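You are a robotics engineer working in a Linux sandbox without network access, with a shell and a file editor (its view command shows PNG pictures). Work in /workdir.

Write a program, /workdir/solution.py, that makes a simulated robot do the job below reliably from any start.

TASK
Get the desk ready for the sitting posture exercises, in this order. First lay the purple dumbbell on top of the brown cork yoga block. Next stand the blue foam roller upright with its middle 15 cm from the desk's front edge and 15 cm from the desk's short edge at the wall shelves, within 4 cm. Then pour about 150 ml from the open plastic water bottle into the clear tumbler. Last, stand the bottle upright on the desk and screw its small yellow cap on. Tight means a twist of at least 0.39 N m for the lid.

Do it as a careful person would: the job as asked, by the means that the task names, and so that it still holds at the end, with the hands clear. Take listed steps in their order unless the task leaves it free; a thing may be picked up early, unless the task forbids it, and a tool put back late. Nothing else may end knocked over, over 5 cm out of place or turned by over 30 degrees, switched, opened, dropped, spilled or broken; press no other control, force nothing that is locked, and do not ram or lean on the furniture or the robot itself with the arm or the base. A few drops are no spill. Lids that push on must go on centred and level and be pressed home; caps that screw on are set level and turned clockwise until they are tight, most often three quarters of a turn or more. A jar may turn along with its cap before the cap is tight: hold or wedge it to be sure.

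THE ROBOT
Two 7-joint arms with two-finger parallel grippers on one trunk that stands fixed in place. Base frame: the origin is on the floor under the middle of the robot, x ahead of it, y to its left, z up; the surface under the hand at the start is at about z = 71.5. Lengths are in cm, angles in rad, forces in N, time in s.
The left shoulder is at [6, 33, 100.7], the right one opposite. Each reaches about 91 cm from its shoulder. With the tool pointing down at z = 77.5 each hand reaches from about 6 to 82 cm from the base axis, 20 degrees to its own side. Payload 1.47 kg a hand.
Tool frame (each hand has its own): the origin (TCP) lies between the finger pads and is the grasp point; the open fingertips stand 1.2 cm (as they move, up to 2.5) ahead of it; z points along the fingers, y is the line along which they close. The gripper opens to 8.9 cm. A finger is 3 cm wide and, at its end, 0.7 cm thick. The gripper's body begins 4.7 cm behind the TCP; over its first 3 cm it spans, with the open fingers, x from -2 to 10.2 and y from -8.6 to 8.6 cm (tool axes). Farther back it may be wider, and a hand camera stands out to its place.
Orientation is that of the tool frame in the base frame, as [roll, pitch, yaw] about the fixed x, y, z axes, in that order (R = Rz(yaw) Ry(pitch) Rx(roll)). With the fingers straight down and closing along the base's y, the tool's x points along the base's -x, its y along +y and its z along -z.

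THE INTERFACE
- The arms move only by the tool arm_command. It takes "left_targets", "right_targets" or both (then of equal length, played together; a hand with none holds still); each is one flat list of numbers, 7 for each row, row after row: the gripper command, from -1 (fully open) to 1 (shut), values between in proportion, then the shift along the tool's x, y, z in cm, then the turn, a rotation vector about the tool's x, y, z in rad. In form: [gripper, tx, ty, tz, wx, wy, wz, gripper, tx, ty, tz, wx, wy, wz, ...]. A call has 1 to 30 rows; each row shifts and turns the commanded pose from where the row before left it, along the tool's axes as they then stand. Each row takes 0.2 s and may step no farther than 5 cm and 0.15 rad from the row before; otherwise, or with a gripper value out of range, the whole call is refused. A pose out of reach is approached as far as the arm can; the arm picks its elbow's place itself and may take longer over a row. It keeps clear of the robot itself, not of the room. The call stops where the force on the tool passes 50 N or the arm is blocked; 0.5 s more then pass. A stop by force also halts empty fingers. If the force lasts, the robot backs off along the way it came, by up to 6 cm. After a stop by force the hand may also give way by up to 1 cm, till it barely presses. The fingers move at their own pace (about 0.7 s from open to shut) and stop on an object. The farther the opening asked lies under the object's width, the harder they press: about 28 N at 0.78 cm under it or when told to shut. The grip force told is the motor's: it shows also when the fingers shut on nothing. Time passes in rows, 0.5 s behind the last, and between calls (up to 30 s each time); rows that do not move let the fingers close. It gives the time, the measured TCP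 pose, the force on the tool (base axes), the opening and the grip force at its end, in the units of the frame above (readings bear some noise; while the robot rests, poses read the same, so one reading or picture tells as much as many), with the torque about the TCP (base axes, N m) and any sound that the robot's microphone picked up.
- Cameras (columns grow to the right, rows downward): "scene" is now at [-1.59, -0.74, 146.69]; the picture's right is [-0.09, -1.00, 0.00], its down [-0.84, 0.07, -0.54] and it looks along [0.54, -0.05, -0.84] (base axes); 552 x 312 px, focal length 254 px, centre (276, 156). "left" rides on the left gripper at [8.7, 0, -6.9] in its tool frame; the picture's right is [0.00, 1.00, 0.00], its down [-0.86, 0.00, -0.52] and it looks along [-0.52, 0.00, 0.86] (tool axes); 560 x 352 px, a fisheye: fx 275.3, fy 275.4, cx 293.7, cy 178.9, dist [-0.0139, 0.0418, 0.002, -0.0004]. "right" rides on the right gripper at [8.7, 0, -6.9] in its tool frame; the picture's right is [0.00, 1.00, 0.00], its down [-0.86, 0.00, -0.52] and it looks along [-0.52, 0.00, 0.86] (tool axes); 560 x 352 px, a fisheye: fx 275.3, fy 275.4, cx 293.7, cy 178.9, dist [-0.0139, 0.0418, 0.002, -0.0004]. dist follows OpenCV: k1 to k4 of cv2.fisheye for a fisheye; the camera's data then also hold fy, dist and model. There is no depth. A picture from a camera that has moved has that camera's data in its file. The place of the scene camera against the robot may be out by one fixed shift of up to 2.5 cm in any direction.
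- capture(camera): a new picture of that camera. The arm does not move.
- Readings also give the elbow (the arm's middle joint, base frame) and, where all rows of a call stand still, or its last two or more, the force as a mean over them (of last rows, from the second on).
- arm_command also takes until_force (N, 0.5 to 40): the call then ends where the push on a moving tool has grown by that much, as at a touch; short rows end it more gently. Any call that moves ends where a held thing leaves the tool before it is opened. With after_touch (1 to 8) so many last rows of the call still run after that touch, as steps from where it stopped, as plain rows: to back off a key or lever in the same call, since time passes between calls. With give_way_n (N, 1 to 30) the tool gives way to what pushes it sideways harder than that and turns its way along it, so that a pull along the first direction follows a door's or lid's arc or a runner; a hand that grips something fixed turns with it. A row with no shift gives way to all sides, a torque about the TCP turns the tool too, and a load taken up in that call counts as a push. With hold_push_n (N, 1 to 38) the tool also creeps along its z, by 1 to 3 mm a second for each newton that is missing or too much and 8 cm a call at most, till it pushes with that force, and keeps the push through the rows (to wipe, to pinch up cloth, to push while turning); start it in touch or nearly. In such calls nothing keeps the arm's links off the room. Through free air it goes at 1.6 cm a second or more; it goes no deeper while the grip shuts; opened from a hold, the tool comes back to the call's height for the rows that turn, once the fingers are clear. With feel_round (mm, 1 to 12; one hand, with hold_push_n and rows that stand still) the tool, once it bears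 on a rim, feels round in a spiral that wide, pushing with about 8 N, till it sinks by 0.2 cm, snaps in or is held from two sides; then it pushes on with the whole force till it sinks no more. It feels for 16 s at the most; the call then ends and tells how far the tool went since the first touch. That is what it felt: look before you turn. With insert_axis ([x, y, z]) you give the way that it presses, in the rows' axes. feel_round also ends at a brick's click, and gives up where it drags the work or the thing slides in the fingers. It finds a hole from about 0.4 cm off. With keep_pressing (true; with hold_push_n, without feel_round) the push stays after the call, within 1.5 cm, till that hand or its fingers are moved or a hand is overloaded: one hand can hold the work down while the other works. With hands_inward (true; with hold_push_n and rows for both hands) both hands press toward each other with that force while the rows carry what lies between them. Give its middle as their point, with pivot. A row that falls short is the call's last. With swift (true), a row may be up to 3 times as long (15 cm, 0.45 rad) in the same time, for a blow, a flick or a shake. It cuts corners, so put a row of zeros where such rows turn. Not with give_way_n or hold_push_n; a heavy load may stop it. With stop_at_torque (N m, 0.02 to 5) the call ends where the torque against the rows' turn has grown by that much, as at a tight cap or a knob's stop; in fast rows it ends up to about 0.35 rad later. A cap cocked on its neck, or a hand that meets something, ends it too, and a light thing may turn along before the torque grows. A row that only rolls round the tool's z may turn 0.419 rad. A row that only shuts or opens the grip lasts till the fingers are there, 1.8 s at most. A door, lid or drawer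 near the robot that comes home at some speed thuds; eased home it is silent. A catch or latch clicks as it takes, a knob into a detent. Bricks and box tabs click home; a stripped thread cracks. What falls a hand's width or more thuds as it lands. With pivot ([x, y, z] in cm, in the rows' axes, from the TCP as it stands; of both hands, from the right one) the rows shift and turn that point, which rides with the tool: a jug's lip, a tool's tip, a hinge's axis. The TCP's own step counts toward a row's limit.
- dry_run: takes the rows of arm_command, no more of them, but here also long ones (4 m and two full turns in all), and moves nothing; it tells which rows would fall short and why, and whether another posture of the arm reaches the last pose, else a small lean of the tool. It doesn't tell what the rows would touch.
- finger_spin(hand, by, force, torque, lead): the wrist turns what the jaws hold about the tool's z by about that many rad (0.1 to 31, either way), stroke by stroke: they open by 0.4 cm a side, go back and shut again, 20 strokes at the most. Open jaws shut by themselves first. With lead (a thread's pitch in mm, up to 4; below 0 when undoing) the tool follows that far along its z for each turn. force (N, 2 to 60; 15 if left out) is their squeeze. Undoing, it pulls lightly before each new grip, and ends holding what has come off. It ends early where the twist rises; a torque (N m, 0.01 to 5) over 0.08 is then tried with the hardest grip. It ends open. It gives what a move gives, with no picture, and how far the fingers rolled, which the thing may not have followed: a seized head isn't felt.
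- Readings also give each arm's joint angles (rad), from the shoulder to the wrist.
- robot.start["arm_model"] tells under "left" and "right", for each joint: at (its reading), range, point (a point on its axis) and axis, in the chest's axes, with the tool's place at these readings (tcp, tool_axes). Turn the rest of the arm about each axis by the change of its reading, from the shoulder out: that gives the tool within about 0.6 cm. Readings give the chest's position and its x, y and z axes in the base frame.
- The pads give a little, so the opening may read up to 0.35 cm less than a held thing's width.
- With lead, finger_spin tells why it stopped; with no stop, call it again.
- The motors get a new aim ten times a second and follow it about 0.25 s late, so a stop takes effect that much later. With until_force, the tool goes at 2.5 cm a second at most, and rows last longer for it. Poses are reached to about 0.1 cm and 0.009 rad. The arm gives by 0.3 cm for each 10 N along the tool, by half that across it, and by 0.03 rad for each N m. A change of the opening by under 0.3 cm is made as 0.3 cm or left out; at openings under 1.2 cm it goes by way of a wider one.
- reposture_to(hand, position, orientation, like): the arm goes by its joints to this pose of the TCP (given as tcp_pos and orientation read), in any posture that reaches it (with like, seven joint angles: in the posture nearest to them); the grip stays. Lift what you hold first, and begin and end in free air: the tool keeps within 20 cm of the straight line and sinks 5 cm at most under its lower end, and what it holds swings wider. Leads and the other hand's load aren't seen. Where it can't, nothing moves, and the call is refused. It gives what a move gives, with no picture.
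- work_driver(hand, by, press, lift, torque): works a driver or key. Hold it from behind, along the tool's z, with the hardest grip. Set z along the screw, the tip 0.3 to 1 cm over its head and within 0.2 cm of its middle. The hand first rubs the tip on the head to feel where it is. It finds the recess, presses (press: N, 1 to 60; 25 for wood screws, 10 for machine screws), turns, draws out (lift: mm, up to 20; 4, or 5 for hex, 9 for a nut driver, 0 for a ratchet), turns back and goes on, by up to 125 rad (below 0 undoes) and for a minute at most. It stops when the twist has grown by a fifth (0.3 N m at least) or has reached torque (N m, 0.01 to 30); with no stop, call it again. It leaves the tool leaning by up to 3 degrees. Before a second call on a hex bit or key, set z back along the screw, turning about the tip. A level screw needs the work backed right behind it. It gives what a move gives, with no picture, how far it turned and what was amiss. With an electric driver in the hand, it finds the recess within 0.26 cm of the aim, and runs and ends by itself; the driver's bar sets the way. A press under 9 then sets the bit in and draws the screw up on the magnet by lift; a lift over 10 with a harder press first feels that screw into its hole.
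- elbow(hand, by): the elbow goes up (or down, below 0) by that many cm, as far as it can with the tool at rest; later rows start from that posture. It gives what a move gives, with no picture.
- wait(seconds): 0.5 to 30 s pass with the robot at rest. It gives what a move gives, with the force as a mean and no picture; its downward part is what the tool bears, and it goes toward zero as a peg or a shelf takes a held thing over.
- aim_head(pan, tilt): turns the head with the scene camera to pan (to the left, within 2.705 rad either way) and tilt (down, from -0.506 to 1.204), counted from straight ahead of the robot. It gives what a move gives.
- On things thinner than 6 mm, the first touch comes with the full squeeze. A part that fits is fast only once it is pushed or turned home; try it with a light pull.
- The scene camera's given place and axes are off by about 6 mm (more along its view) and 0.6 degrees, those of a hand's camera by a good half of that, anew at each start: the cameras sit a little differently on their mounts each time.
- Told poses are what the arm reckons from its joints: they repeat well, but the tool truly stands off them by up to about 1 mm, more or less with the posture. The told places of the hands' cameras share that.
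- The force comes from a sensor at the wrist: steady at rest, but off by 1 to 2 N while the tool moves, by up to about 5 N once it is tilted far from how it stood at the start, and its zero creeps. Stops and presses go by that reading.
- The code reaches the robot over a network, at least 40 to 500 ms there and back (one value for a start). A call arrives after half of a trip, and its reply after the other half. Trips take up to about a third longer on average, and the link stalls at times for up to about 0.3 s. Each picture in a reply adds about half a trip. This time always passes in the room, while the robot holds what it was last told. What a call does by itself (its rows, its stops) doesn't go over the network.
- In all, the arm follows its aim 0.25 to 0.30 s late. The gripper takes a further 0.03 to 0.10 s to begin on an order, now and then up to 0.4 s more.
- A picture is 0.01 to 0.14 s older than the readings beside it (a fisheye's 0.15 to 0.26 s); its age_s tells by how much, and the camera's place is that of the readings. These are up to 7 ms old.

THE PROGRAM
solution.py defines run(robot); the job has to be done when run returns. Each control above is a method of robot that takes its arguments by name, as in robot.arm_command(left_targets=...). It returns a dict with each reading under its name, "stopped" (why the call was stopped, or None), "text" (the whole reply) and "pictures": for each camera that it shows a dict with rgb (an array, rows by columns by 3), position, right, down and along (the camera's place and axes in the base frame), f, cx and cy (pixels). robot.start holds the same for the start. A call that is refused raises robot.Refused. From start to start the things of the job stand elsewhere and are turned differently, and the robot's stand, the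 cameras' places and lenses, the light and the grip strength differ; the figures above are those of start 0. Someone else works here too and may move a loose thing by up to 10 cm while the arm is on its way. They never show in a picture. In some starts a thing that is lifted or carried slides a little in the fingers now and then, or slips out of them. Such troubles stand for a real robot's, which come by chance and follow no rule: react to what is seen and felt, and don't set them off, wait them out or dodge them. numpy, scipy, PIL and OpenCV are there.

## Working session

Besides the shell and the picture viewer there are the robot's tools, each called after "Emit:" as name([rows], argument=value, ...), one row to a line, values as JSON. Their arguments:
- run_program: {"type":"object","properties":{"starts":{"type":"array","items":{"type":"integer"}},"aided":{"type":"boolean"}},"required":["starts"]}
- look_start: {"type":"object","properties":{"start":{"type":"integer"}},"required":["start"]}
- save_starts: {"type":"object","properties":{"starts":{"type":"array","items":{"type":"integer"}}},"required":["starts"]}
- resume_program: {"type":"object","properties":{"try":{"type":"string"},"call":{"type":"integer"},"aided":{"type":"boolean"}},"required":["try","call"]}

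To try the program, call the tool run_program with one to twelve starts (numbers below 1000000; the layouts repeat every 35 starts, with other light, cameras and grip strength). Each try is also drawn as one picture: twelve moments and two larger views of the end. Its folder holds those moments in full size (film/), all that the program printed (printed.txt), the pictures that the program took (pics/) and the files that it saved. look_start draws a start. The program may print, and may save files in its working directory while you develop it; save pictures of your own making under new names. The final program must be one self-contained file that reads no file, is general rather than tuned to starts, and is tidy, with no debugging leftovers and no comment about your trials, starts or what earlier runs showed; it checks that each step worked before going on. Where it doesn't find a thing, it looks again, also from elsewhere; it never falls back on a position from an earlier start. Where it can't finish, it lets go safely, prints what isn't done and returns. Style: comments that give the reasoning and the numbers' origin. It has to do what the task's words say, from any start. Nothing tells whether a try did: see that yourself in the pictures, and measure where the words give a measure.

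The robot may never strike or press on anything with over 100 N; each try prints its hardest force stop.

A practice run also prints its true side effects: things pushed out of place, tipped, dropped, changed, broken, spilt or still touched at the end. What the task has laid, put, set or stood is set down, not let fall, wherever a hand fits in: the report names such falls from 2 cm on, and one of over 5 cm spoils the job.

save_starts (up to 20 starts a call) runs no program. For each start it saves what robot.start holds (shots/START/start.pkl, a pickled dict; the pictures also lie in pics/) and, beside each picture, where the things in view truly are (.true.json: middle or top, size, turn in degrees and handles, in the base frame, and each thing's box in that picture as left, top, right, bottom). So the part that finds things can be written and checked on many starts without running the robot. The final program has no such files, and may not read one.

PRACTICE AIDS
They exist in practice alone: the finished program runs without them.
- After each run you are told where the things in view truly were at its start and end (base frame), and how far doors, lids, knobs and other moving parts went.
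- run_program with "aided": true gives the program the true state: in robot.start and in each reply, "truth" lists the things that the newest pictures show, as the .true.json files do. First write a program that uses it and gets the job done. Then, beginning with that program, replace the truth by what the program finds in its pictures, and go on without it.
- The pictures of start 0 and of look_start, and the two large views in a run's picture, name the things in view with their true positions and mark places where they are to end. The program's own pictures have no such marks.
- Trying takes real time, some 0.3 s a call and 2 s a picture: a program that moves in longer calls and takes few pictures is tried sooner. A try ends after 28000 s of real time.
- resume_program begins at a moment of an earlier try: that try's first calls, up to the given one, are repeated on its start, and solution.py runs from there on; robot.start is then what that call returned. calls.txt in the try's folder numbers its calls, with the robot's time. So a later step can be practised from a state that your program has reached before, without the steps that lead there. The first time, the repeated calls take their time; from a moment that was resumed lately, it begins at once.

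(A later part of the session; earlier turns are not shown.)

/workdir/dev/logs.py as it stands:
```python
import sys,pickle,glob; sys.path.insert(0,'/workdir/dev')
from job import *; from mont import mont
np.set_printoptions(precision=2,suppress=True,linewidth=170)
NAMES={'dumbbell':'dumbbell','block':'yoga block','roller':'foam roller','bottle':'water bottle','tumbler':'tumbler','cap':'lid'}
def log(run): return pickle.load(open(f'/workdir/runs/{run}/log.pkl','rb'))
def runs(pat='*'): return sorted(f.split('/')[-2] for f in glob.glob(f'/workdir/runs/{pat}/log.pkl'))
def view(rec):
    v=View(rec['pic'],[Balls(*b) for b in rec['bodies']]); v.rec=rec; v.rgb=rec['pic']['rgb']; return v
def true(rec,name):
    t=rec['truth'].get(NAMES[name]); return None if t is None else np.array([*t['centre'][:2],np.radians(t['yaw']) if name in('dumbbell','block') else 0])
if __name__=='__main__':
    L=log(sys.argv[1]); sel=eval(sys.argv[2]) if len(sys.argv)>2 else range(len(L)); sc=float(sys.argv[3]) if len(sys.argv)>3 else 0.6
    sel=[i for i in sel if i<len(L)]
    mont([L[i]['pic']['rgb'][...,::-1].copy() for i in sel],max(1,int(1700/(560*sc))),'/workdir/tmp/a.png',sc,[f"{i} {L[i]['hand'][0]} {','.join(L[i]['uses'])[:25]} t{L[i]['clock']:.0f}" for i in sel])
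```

```bash
cd /workdir; sed -n 341,670p src/70_job.py
```

```text
        room.bell_floor = DESK_Z + BLOCK_SIZE[2]
        view = self.let_go("left")
        self.sight("block", [view, self.look("right")], room.at["block"])
        self.spot("dumbbell", view)
        if not self.dumbbell_is_on_block():
            raise Again("the dumbbell does not lie well on the block")

    def block_has_moved(self):
        """The watching hand sees it best; the dumbbell hides most of it from the carrying one."""
        surveyed = self.room.at["block"]
        if not any(self.sight("block", [self.look(hand)], surveyed) for hand in ("right", "left")):
            raise Again("the block is not in sight")
        change = self.room.at["block"] - surveyed
        if norm(change[:2]) + 5 * abs(change[2]) > SEEN_WITHIN:
            return True
        self.room.at["block"] = surveyed         # several views tell its place better than one
        return False

    @contextmanager
    def following_dumbbell(self, hand):
        """Notes where the hand has taken it, and which end is which, also if it slips out."""
        sign = np.sign(self.rig.pose(hand)[1][:, 0] @ heading(self.room.at["dumbbell"][2]))
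        try:
            yield
        finally:
            place, frame = self.rig.pose(hand)
            self.room.at["dumbbell"] = point(place, np.arctan2(sign * frame[1, 0], sign * frame[0, 0]))

    def faces_rolled(self):
        """By how many faces of its heads the dumbbell has rolled since it was
        first seen, as it does when it slips out of the fingers. The print on
        its ends tells; that on one end is upside down to that on the other."""
        room = self.room
        near_end = -1 if np.cos(room.at["dumbbell"][2]) > 0 else 1
        for end, hand in [(end, hand) for end in (near_end, near_end, -near_end) for hand in ("left", "right")]:
            def face():
                outward = end * heading(room.at["dumbbell"][2])
                return point(room.at["dumbbell"], room.bell_floor + BELL_FLATS / 2) + BELL_LENGTH / 2 * outward, outward

            facing, other = np.arctan2(*face()[1][1::-1]), self.body(OTHER[hand])
            watch = Watch(self.arms[hand], room, face()[0][None], other, (0.55, 0.85), (17, 25),
                          bearing=(facing - 0.5, facing + 0.5))
            try:
                self.reach(self.plan(watch, [other]))
                view = self.look(hand)
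                ink = print_on_dumbbell(view, *face()) if self.spot("dumbbell", view) < 3.0 else None
            except Again:
                continue
            if ink is not None:
                ink = ink[::end, ::end]
                self.first_print = ink if self.first_print is None else self.first_print
                return end * sixths_between(self.first_print, ink)
        return 0

    def roll_dumbbell(self, faces):
        """One face back toward the one it lay on; failing that, to a spot with
        more room; failing that, room is made. Tells whether anything could be done."""
        points = ring(point(self.room.at["dumbbell"], DESK_Z + 3), 6, 4)
        for ways in ([-np.sign(faces)] if abs(faces) < 3 else [1, -1], [0]):
            try:
                motion = self.prepare([RollDumbbell(arm, self.room, way) for arm in self.arms.values() for way in ways],
                                      points, "grasp", distance=(45, 80))
                break
            except Again:
                continue
        else:
            return self.free_dumbbell(points)
        hand = motion.hand
        self.take(motion, "dumbbell")
        with self.following_dumbbell(hand):
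            self.carry(motion, "up", "via", "over", step=1.5, stride=8.0)
            if not self.lower(hand, motion.pose("down")[0][2], BELL_SET_DOWN):
                raise Again("the dumbbell did not meet the desk")
        self.room.bell_floor = DESK_Z
        self.spot("dumbbell", self.let_go(hand))
        return True

    def free_dumbbell(self, points):
        """If it has rolled up against the bottle or the roller, no finger fits in: that thing is stood aside."""
        room, bell = self.room, self.room.solid("dumbbell")
        kinds = [kind for kind in (BottleAside, RollerAside) if room.solid(kind.thing).distance(bell.centre) < 8]
        if not kinds:
            return False
        motion = self.prepare([kind(arm, room) for kind in kinds for arm in self.arms.values()], points, "grasp",
                              distance=(45, 80))
        self.take(motion, motion.thing)
        self.carry(motion, "up", "over", step=1.0, stride=4.0)
        if not self.lower(motion.hand, motion.pose("down")[0][2], 3.5):
            raise Again(f"the {motion.thing} did not meet the desk")
        self.let_go(motion.hand)
        return True

    def dumbbell_is_on_block(self):
        """The middles of both heads lie at least 1.5 cm inside the block's top."""
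        at, block = self.room.at["dumbbell"], self.room.solid("block")
        heads = point(at, 0.0) + np.outer((-1, 1), heading(at[2])) * (BELL_LENGTH - BELL_HEAD_LENGTH) / 2
        inside = block.half[:2] - np.abs((heads - block.centre) @ block.frame)[:, :2]
        return self.room.bell_floor > DESK_Z and inside.min() > 1.5

    def stand_roller(self):
        if self.roller_is_in_place():
            return
        room = self.room
        over_goal = ring(point(room.roller_goal(), DESK_Z + ROLLER_HEIGHT + 4), 9, 6)
        motion = self.prepare([StandRoller(self.arms["left"], room)], over_goal, "over", slope=(0.1, 1.0), distance=(45, 85))
        self.take(motion, "roller")
        self.carry(motion, "up", "via", "over", step=1.0, stride=4.0)
        if not self.lower("left", motion.pose("down")[0][2], 4):
            raise Again("the roller did not meet the desk")
        self.spot("roller", self.let_go("left"))
        if not self.roller_is_in_place():
            raise Again("the roller is off its place")

    def roller_is_in_place(self):
        """With 1 cm to spare for the cameras' error."""
        return norm(self.room.at["roller"][:2] - self.room.roller_goal()) < ROLLER_TOLERANCE - 1

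    def pour(self):
        if self.ml > POUR_ML - 15:
            return
        room = self.room
        glass = np.vstack([ring(point(room.at["tumbler"], DESK_Z + z), 3.5, 6) for z in (4, GLASS_HEIGHT)])
        motion = self.prepare([Pour(arm, room) for arm in self.arms.values()], glass, "beside", WatchTumbler,
                              slope=(0.45, 0.8), distance=(28, 50))
        hand = motion.hand
        view = self.look(OTHER[hand])
        self.spot("tumbler", view)
        self.rim = Rim(view, room.at["tumbler"])
        self.take(motion, "bottle")
        self.carry(motion, "up", step=1.0)
        # The empty bottle weighs about 0.2 N, 100 ml of water 0.98 N.
        fill = (self.weight(hand) - 0.2) / 0.0098
        self.watch_tumbler(motion)
        self.adapt(motion, "via", motion.in_hand)
        self.carry(motion, "via", "beside", step=2.0, stride=5.0, meanwhile=lambda: self.watch_tumbler(motion))
        try:
            for tilt in (0.0, 0.6, 1.0):     # the fullest bottle begins to run at 1.2 rad
                motion.mouth = BOTTLE_HEIGHT - motion.height - self.slid
                self.tilt_to(motion, tilt)
                self.check_grip(hand)
                self.watch_tumbler(motion)
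            self.meter(motion, fill)
        finally:
            self.tilt_to(motion, 0.0)
        self.stand_bottle(hand)

    def tilt_to(self, motion, tilt):
        count = int(abs(tilt - self.tilt) / 0.12) + 1
        poses = [motion.at_tilt(t) for t in np.linspace(self.tilt, tilt, count + 1)[1:]]
        self.tilt = min(self.tilt, tilt)
        stopped = self.rig.glide(motion.hand, poses, step=2.0, spin=0.07, ease=False)
        if stopped:
            raise Again(stopped)
        self.tilt = tilt

    def watch_tumbler(self, motion):
        view = self.look(OTHER[motion.hand])
        if self.rim.remains(view) < 0.4:
            raise Again("the tumbler has been moved")
        return view

    def poured(self, motion, water, pictures=1):
        self.ml = np.median([water.ml(self.watch_tumbler(motion)) for _ in range(pictures)])
        return self.ml

    def meter(self, motion, fill):
        """Tilts a little further whenever the water runs too slowly, and back
        once what has run and what is still to come make the amount."""
        water = Water(self.watch_tumbler(motion), self.room.at["tumbler"], self.ml)
        # The weight tells the fill to 30 ml, so this tilt is short of the first drop.
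        tilt, ml, has_run = tilt_for(fill + 45), self.ml, False
        for _ in range(4):
            for _ in range(45):
                clock = self.rig.now["clock"]
                self.tilt_to(motion, tilt)
                before, ml = ml, self.poured(motion, water)
                flow = (ml - before) / (self.rig.now["clock"] - clock)
                self.note(tilt, ml, flow)  # DEV
                # Water runs about 0.07 rad later than its level reaches the lip. Never pour blind.
                has_run |= ml > before
                if not has_run and tilt > tilt_for(fill - 100) + 0.1:
                    raise Trouble("no water shows in the tumbler")
                if ml + POUR_LAG * flow > POUR_ML - 3:
                    break
                if flow < np.interp(POUR_ML - ml, (10, 60), (4, 16)):
                    tilt = min(tilt + np.interp(POUR_ML - ml, (10, 60), (0.008, 0.02)), motion.steepest)
            self.tilt_to(motion, tilt - 0.25)
            self.rig.weigh(motion.hand)
            ml = self.poured(motion, water, 3)
            self.note(tilt, ml, None)  # DEV
            if ml > POUR_ML - 10:
                return
            tilt -= 0.02
        raise Trouble(f"only {ml:.0f} ml came out of the bottle")

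    def stand_bottle(self, hand):
        """On a spot at which the cap's screwing on can be planned, if one is within reach."""
        for _ in range(4):
            motion = StandBottle(self.arms[hand], self.room, self.rig.pose(hand), self.cramped)
            self.adapt(motion)
            self.room.at["bottle"] = point(motion.spot(motion.named(motion.choice[None]))[0], 0.0)
            if self.plan_hold_and_cap()[0]:
                break
        self.carry(motion, "via", "over", step=2.0, stride=6.0)
        if not self.lower(hand, motion.pose("down")[0][2], 3.5):
            raise Again("the bottle did not meet the desk")
        self.let_go(hand)

    def plan_hold_and_cap(self):
        """One hand keeps the bottle from turning, clear of the other one's way down to the cap."""
        column = Balls(np.float32([point(self.room.at["cap"], DESK_Z + z) for z in range(6, 40, 4)]), np.full(9, 7, np.float32))
        plans = []
        for hand in ("left", "right") * 3:
            hold, cap = HoldBottle(self.arms[hand], self.room), PutCapOn(self.arms[OTHER[hand]], self.room)
            hold.plan(self.rig.joints(hand), self.around_parked(hand, column), self.rng)
            if hold.gap > hold.least_gap:
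                holder = Balls.round(hold.arm, hold.last_posture(), 2 * BOTTLE_RADIUS)
                cap.plan(self.rig.joints(cap.hand), {**self.room.obstacles(), "other arm": holder}, self.rng)
                if min(hold.gap, cap.gap) > 0.6:
                    return hold, cap
                if cap.gap > cap.least_gap:
                    plans.append((hold, cap))
        self.cramped.append(self.room.at["bottle"])
        return min(plans, key=lambda plan: plan[0].cost + plan[1].cost, default=(None, None))

    def screw_cap_on(self):
        room = self.room
        round_cap = ring(point(room.at["cap"], DESK_Z + 1), 3, 4)
        hold, motion = self.plan_hold_and_cap()
        if hold is None:
            lift = self.prepare([LiftBottle(arm, room) for arm in self.arms.values()], round_cap, "grasp")
            self.take(lift, "bottle")
            self.carry(lift, "up", step=1.0)
            self.stand_bottle(lift.hand)
            raise Again("the bottle had to be stood where both hands have room")
        self.prepare([hold], round_cap, "grasp")
        self.take(hold, "bottle")
        self.reach(motion)
        self.take(motion, "cap")
        self.carry(motion, "up")
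        try:
            if not any(self.seat_cap(motion) and self.tighten(motion.hand) for _ in range(4)):
                raise Again("the cap does not go onto the neck")
        except Again:
            self.carry(motion, "over", "up")
            raise
        room.at.pop("cap")
        views = [self.let_go(motion.hand), self.let_go(hold.hand), self.look(motion.hand)]
        if not any(cap_is_on(view, room.at["bottle"]) for view in views):
            raise Trouble("the cap does not show on the bottle")

    def seat_cap(self, motion):
        """Sets the held cap on the neck. Tells whether it went down over the lip."""
        rig, hand = self.rig, motion.hand
        for _ in range(3):
            self.carry(motion, "over")
            view = self.look(hand)
            if self.spot("bottle", view) < 0.6:
                break
        # The fingers centre the cap, so what shows of an offset along their line is the camera's error.
        seat, frame = motion.pose("down")
        seat = seat - find_held_cap(view, *rig.pose(hand)) * frame[:, 1]
        # The cap may have slid in the fingers: a first touch, 0.8 cm aside, finds the lip's height.
        rig.move(hand, seat + 0.8 * frame[:, 1] + (CAP_SINK + 1.2) * UP, frame, step=1.5)
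        if not self.lower(hand, seat[2] + CAP_SINK, 3):
            return False
        lip = rig.pose(hand)[0][2]
        self.note_seat(hand, "lip", seat)  # DEV
        rig.glide(hand, [(rig.pose(hand)[0] + 0.6 * UP, frame), (point(seat, lip + 0.6), frame)], step=0.5)
        self.note_seat(hand, "above", seat)  # DEV
        self.lower(hand, lip - CAP_SINK, 4)
        self.note_seat(hand, "lowered", seat)  # DEV
        if rig.pose(hand)[0][2] > lip - CAP_SINK + 0.1:
            rig.send(hand, [np.zeros(6)] * 3, hold_push_n=8, feel_round=6)
            self.note_seat(hand, "felt", seat)  # DEV
        return rig.pose(hand)[0][2] < lip - CAP_SINK / 2

    def tighten(self, hand):
        """A cap that is tight after less than half a turn is cocked: it is undone, to be set on anew."""
        turned = 0.0
        for _ in range(3):
            angle, tight = self.rig.screw(hand, 12.0, CAP_TORQUE)
            turned += angle
            print("screw", angle, tight, self.rig.now["stopped"])  # DEV
            if tight:
                break
        else:
            raise Trouble("the cap does not get tight")
        if turned < np.pi:
            self.rig.screw(hand, -turned - 1.0, 2 * CAP_TORQUE)
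            self.rig.grip(hand, 0.0)
        return turned >= np.pi

    def attempt(self, step, needs):
        """Does a step, afresh after each mishap."""
        for _ in range(ATTEMPTS):
            for name in self.stale.intersection(needs):
                self.seek(name)
            try:
                return step()
            except Again as mishap:
                print(f"{step.__name__}: {mishap}; trying again")
                self.free_hands()
                self.survey(needs)
        raise Trouble(f"{ATTEMPTS} attempts failed")


def run(robot, job=Job):
    job = job(robot)
    steps = [("the dumbbell is not on the block", job.lay_dumbbell, FINDERS),
             ("the roller is not in its place", job.stand_roller, ("roller", "bottle", "tumbler", "cap")),
             ("the water is not poured", job.pour, ("bottle", "tumbler", "cap")),
             ("the cap is not screwed on", job.screw_cap_on, ("bottle", "cap"))]
    try:
        job.survey(FINDERS)
        while steps:
            job.attempt(*steps[0][1:])
            steps.pop(0)
    except (Trouble, Again, robot.Refused) as trouble:
        job.free_hands()
        print(f"Stopped: {trouble}. Not done: " + "; ".join(step[0] for step in steps) + ".")
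    else:
        print("The job is done.")
```

```bash
cd /workdir; cat dev/sy.sh; cat dev/aided.py; for r in 1022 1101 1103; do echo == $r; bash dev/sy.sh 034_start$r | cut -c1-200 | head -70; done
```

```text
#!/bin/bash
# condensed say.txt
for r in "$@"; do echo "##### $r"; grep -h -v -E '^\[[0-9]+\] (tilt|weight)|changed by as much|twist at the wrist rose to the torque asked for$' /workdir/runs/$r/say.txt | cut -c1-150; done
"""Practice harness: logs every picture with the truth; optionally takes positions from the truth."""
import sys,pickle,time; sys.path.insert(0,'/workdir/dev')
import job as J; from job import *
np.set_printoptions(precision=2,suppress=True,linewidth=170)
NAMES={'dumbbell':'dumbbell','block':'yoga block','roller':'foam roller','bottle':'water bottle','tumbler':'tumbler','cap':'lid'}
def say(*a):
    with open('say.txt','a') as f: print(*a,file=f)
J.print=lambda *a:(say('PRINT',*a),print(*a))
WEIGH=False; DEPTH=False
class Tap:
    def __init__(s,robot): s._r=robot; s.truth={}; s.last={}; s.clock=0; s.note(robot.start)
    def note(s,r):
        if r.get('truth'): s.last={t['name']:t for t in r['truth']}; s.truth.update(s.last)
        s.clock=r.get('clock',s.clock)
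    def __getattr__(s,k):
        v=getattr(s._r,k)
        if k in('start','Refused'): return v
        def f(**a):
            try: r=v(**a)
            except s._r.Refused as e: say('REFUSED',k,e); raise
            s.note(r)
            if r.get('stopped'): say(f'   [{s.clock:.0f}]',k,r['stopped'][:90])
            return r
        return f
class Logged(Job):
    def __init__(s,robot):
        super().__init__(robot); s.tap=robot; s.log=[]; s.tag=''
    def say(s,*a): say(f'[{s.tap.clock:.0f}]',*a)
    def true(s,name):
        t=s.tap.truth.get(NAMES[name]); return None if t is None else np.array([*t['centre'][:2],np.radians(t['yaw']) if name in('dumbbell','block') else 0])
    def look(s,hand):
        v=super().look(hand)
        v.rec=dict(i=len(s.log),hand=hand,pic=v.raw,truth=dict(s.tap.truth),seen=list(s.tap.last),clock=s.tap.clock,uses=[],tag=s.tag,bodies=[(b.centres,b.radii) for b in (s.body(hand),s.body(OTHER[hand]))],
                   poses={h:s.rig.pose(h) for h in OTHER},held=dict(s.held),at={k:x.copy() for k,x in s.room.at.items()},corner=s.room.corner,floor=s.room.bell_floor,tilt=getattr(s,'tilt',None))
        s.log.append(v.rec); s.lastview=v; return v
    def note(s,tilt,ml,flow):
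        lv=s.lastview.level; s.say('tilt %.1f ml %.0f'%(np.degrees(tilt),ml),'flow',None if flow is None else round(flow,1),'level',np.array(lv),'#',s.lastview.rec['i'])
    def plan_hold_and_cap(s):
        t=time.time(); h,c=super().plan_hold_and_cap(); s.say('plan cap at',s.room.at['bottle'][:2],h and (h.hand,round(h.gap,1),round(c.gap,1)),'%.0f s'%(time.time()-t)); return h,c
    def poured(s,m,*a):
        ml=super().poured(m,*a); s.lastview.rec['uses'].append('level'); return ml
    def note_seat(s,hand,what,seat):
        d=''
        if s.tap.truth and what!='lip':
            s.look(hand).rec['uses'].append('x '+what); t=s.tap.truth; d=np.array(t['lid']['centre'])-[*t['water bottle']['centre'][:2],0]; p,f=s.rig.pose(hand)
            d=('cap-bottle',(d*(1,1,0))@f,'z',d[2],'in hand',(t['lid']['centre']-p)@f,'tilts',t['lid']['tilt'],t['water bottle']['tilt'])
        s.say('seat',what,'z %.2f'%(s.rig.pose(hand)[0][2]-seat[2]),*d)
    def still_there(s,name,view):
        view.rec['uses'].append(name); r=super().still_there(name,view); tr=s.true(name)
        if not r or tr is not None and norm(tr[:2]-s.room.at[name][:2])>1.5: s.say('still there?',name,r,view.rec['i'],s.room.at[name],tr)
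        return r
    def watch_tumbler(s,m):
        try: return super().watch_tumbler(m)
        finally:
            s.lastview.rec['uses'].append('rim'); q=s.rim.remains(s.lastview)
            if q<0.6: s.say('RIM',round(q,2),s.lastview.rec['i'])
    def check_grip(s,hand):
        try: super().check_grip(hand)
        finally:
            if s.held[hand].name=='bottle':
                s.lastview.rec['uses'].append('label')
                if abs(s.slid-getattr(s,'slid0',0))>0.12: s.say('slid',round(s.slid,2),s.lastview.rec['i']); s.slid0=s.slid
    def weight(s,hand):
        w=super().weight(hand); d=''
        if DEPTH and s.held[hand].name=='dumbbell':
            s.look(hand); p,f=s.rig.pose(hand); d=(s.tap.truth['dumbbell']['centre']-p)@f
        s.say('weight',round(w,2),'width',s.rig.width(hand),d); return w
    def many_weights(s,hand):
        w=[]
        for k in range(10): s.rig.shift(hand,0.3*UP*(-1)**k); w.append(s.rig.weigh(hand))
        return np.array(w)
    def tilt_to(s,m,tilt,**k):
        was=s.tilt; r=super().tilt_to(m,tilt,**k)
        if tilt==0 and WEIGH: w=s.many_weights(m.hand); s.say('WEIGHED',round(s.ml),'%.3f %.2f'%(w.mean(),w.std()))
        return r
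    def adapt(s,m,begin=None,keep=()):
        old=m.choice; super().adapt(m,begin,keep)
        if old is None or np.abs(old-m.choice).max()>1e-9: s.say('adapt',type(m).__name__,begin,m.choice)
    def prepare(s,*a,**k):
        m=super().prepare(*a,**k); s.say('prepared',type(m).__name__,m.hand,'cost %.1f gap %.1f'%(m.cost,m.gap),m.choice); return m
    def take(s,m,name):
        super().take(m,name); s.say('took',name,'width',s.rig.width(m.hand),'unloaded',s.held[m.hand].unloaded,*(('label',round(s.lastview.band.max(),2)) if name=='bottle' else ()))
    def lower(s,hand,z,force):
        r=super().lower(hand,z,force); s.say('lowered to',round(s.rig.pose(hand)[0][2]-z,2)); return r
    def attempt(s,step,needs):
        s.tag=step.__name__; s.say('==',s.tag); return super().attempt(step,needs)
    def sight(s,name,views,near=None):
        for v in views: v.rec['uses'].append(name)
        ok=super().sight(name,views,near); tr=s.true(name); ids=[v.rec['i'] for v in views]
        if tr is not None and near is not None and norm(tr[:2]-near[:2])>2: s.say('MOVED',name,near,tr)
        if not ok: s.say('NOT FOUND',name,ids); return s.net(name,tr)
        at=s.room.at[name]
        if tr is not None:
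            e=np.r_[at[:2]-tr[:2],np.degrees(wrap(at[2]-tr[2],np.pi))]
            if norm(e[:2])>(1.5 if name=='block' else 1.0) or abs(e[2])>8: s.say('WRONG',name,ids,e); s.net(name,tr)
        elif near is None or norm(at[:2]-near[:2])>1.0: s.say('saw',name,at,ids)
        return ok
    def net(s,name,tr): return False
    def faces_rolled(s):
        k=super().faces_rolled(); s.lastview.rec['uses'].append('print'); t=s.tap.truth.get('dumbbell')
        s.say('faces rolled',k,'true tilt',t and t['tilt'],'#',s.lastview.rec['i'],'' if s.first_print is not None else 'NO PRINT'); return k
class Aided(Logged):
    """The truth steps in only where perception fails."""
    def net(s,name,at):
        if at is None: s.say('no truth',name); return False
        old=s.room.at.get(name,at)[2]; s.room.at[name]=np.array([at[0],at[1],old+wrap(at[2]-old,np.pi)])
        if name=='dumbbell': s.room.bell_floor=DESK_Z+(7.5 if s.tap.truth['dumbbell']['centre'][2]>79 else 0)
        return True
_init=View.__init__
def _keep(v,p,b): _init(v,p,b); v.raw={k:x for k,x in p.items()}
View.__init__=_keep
def go(robot,cls):
    made=[]
    def make(r): made.append(cls(r)); return made[0]
    try: J.run(Tap(robot),make)
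    finally: pickle.dump(made[0].log,open('log.pkl','wb'))
== 1022
##### 034_start1022
[14] == lay_dumbbell
[24] faces rolled 0 true tilt 0 # 5 
[40] prepared LayDumbbell left cost 5.8 gap 1.0 [ -0.8    0.15   0.01  -0.59   0.08   4.53 -17.74   0.  ]
[41] adapt LayDumbbell None [ -0.55   0.22  -0.06  -1.05   0.05   5.65 -15.33   0.  ]
[57] took dumbbell width 2.87 unloaded 0.17
[71] WRONG block [9] [0.26 2.19 1.01]
[74] MOVED block [74.56 35.39  2.95] [74.3  33.2   2.93]
[74] WRONG block [10] [0.16 2.09 1.01]
[78] lowered to 0.01
[86] MOVED block [74.56 35.39  2.95] [74.3  33.2   2.93]
[86] == stand_roller
[96] prepared StandRoller left cost 1.1 gap 2.5 [ 0.45 -0.36 -0.06  2.2  -0.44  0.   -0.02]
[108] took roller width 2.15 unloaded 0.18
[130] lowered to 0.13
[136] == pour
[161] prepared Pour left cost 3.4 gap 2.0 [-1.49  0.47  0.37  1.35 -4.98  2.61]
[179] took bottle width 6.0 unloaded 0.35 label 0.46
[236] adapt StandBottle None [15.    5.81  0.57 -2.21  5.42]
[236] plan cap at [ 51.87 -11.65] ('left', np.float64(1.6), np.float64(2.5)) 6 s
[254] lowered to 0.03
[260] == screw_cap_on
[260] plan cap at [ 51.96 -11.68] ('left', np.float64(1.6), np.float64(2.5)) 5 s
[272] prepared HoldBottle left cost 2.6 gap 1.6 [-0.74  0.47]
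[289] took bottle width 6.03 unloaded 0.51 label 0.6
[309] took cap width 3.13 unloaded 0.7
[321] lowered to 0.05
[321] seat lip z 0.70
[323] seat above z 1.26 cap-bottle [0. 0. 0.] z 94.0 in hand [-0.31 -0.    2.02] tilts 0 0
[326] lowered to -0.02
[326] seat lowered z 0.03 cap-bottle [0. 0. 0.] z 92.8 in hand [-0.34  0.05  1.99] tilts 0 0
PRINT The job is done.
== 1101
##### 034_start1101
[13] == lay_dumbbell
[21] faces rolled 0 true tilt 0 # 5 
[45] prepared LayDumbbell left cost 8.2 gap 0.7 [-0.82 -0.22 -0.28 -1.36  0.02  2.6  -4.37  0.  ]
[46] adapt LayDumbbell None [-0.95 -0.24 -0.26 -1.26  0.07  1.49 -3.29  0.  ]
[49] MOVED dumbbell [53.96  3.74  1.72] [52.4   8.6   1.71]
[49] WRONG dumbbell [7] [ 1.46 -5.02  0.02]
[49] adapt LayDumbbell near [-0.95 -0.24 -0.26 -2.06  0.03  1.27 -0.55  0.  ]
[93] faces rolled 0 true tilt 0 # 14 
[117] prepared LayDumbbell left cost 9.0 gap 0.7 [-0.06 -0.05 -0.5  -0.75  0.08  1.19 -4.34  0.  ]
[118] adapt LayDumbbell None [-0.23 -0.08 -0.51 -0.71  0.04  2.05 -3.58  0.  ]
[122] adapt LayDumbbell near [-0.23 -0.08 -0.51 -0.87  0.02  0.34 -0.41  0.  ]
[132] took dumbbell width 2.88 unloaded -0.11
[148] lowered to -0.06
[156] == stand_roller
[166] prepared StandRoller left cost 0.9 gap 2.5 [ 0.98 -0.23 -0.05 -0.31  0.17  0.02 -0.02]
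[177] took roller width 2.09 unloaded 0.02
[193] lowered to 0.44
[199] == pour
[220] prepared Pour left cost 4.0 gap 1.6 [-1.1   0.43  0.79  1.46 -1.2   2.53]
[237] took bottle width 6.07 unloaded 0.21 label 0.45
[280] adapt StandBottle None [17.26 12.74 -0.3  -8.09  6.14]
[280] plan cap at [ 51.48 -17.99] ('left', np.float64(1.6), np.float64(2.5)) 4 s
[300] lowered to 0.1
[306] == screw_cap_on
[306] plan cap at [ 51.44 -18.1 ] ('left', np.float64(1.6), np.float64(2.5)) 5 s
[321] prepared HoldBottle left cost 2.5 gap 1.6 [-0.86  0.46]
[337] took bottle width 6.07 unloaded 0.09 label 0.57
[350] took cap width 3.12 unloaded -0.55
[360] lowered to -0.06
[360] seat lip z 0.59
[362] seat above z 1.17 cap-bottle [-0.03 -0.22  0.  ] z 94.1 in hand [-0.29 -0.01  1.83] tilts 0 0
[364] lowered to 0.63
[364] seat lowered z 0.57 cap-bottle [-0.06 -0.13  0.  ] z 93.5 in hand [-0.3   0.04  1.83] tilts 0 0
[382] seat felt z -0.05 cap-bottle [-0.19 -0.06 -0.  ] z 92.8 in hand [-0.4  -0.02  1.91] tilts 1 1
PRINT The job is done.
== 1103
##### 034_start1103
[16] == lay_dumbbell
[24] faces rolled 0 true tilt 0 # 5 
[49] prepared LayDumbbell left cost 8.3 gap 1.1 [-0.77 -0.3  -0.39 -1.37  0.04 12.19 -3.03  0.  ]
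[50] adapt LayDumbbell None [-0.77 -0.32 -0.42 -1.61 -0.02  9.64 -2.41  0.  ]
[64] took dumbbell width 2.89 unloaded 0.06
[80] lowered to 0.53
[87] NOT FOUND block [10, 11]
[87] == stand_roller
[100] prepared StandRoller left cost 1.0 gap 2.5 [ 1.97 -0.58  0.   -0.38 -0.47 -0.01 -0.02]
[111] took roller width 2.07 unloaded 0.18
[128] lowered to 0.08
[134] == pour
REFUSED reposture_to it found no way there; nothing moved
REFUSED reposture_to it found no way there; nothing moved
REFUSED reposture_to it found no way there; nothing moved
REFUSED reposture_to it found no way there; nothing moved
PRINT pour: no route for the left arm; trying again
[213] prepared Pour left cost 4.8 gap 1.6 [-1.39  0.42  0.35  1.48 -1.47 -0.57]
[229] took bottle width 6.04 unloaded 0.2 label 0.52
[274] adapt StandBottle None [17.05 12.59  0.78 -1.87 -1.35]
[274] plan cap at [ 49.16 -19.36] ('left', np.float64(1.7), np.float64(2.5)) 4 s
[281] slid 0.15 61
[287] slid 0.85 65
[290] lowered to 0.85
[296] == screw_cap_on
[296] plan cap at [ 49.2  -19.37] ('left', np.float64(1.7), np.float64(2.5)) 4 s
[308] prepared HoldBottle left cost 2.7 gap 1.7 [-1.03  0.44]
[324] took bottle width 6.04 unloaded 0.12 label 0.65
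[339] took cap width 3.15 unloaded -0.53
[348] lowered to -0.02
[348] seat lip z 0.63
[350] seat above z 1.22 cap-bottle [-0.14 -0.   -0.  ] z 94.0 in hand [0.22 0.04 1.98] tilts 0 0
[353] lowered to 0.01
[353] seat lowered z -0.01 cap-bottle [0. 0. 0.] z 92.8 in hand [0.3  0.03 1.95] tilts 0 0
PRINT The job is done.
```

```bash
cd /workdir; cat dev/pics.py | head -30; cat runs/034_start1101/printed.txt; ls runs/034_start1101; python3 dev/pics.py 1.5 034_start1022:9,10; cp tmp/a.png tmp/b.png; python3 dev/pics.py 1 034_start1101:6,7,8
```

```text
"""python3 dev/pics.py scale run:i,j run:k ..."""
import sys; sys.path.insert(0,'/workdir/dev')
from logs import *
sc=float(sys.argv[1]); ims=[];tags=[]
for a in sys.argv[2:]:
    r,ids=a.split(':'); L=log(r)
    for i in eval('['+ids+']'): ims.append(L[i]['pic']['rgb'][...,::-1].copy()); tags.append(f"{r[4:]} {i} {L[i]['hand'][0]} {','.join(L[i]['uses'])[:20]}")
mont(ims,max(1,int(1700/(560*sc))),'/workdir/tmp/a.png',sc,tags)
lay_dumbbell: stopped in row 5 (left hand): the force on the tool changed by as much as was asked; the commanded pose now lies on the row's line, as far along as the tool got; trying again
screw 4.241 True the twist at the wrist rose to the torque asked for
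The job is done.
calls.txt
film
film.png
log.pkl
pics
printed.txt
say.txt
solution.py
```

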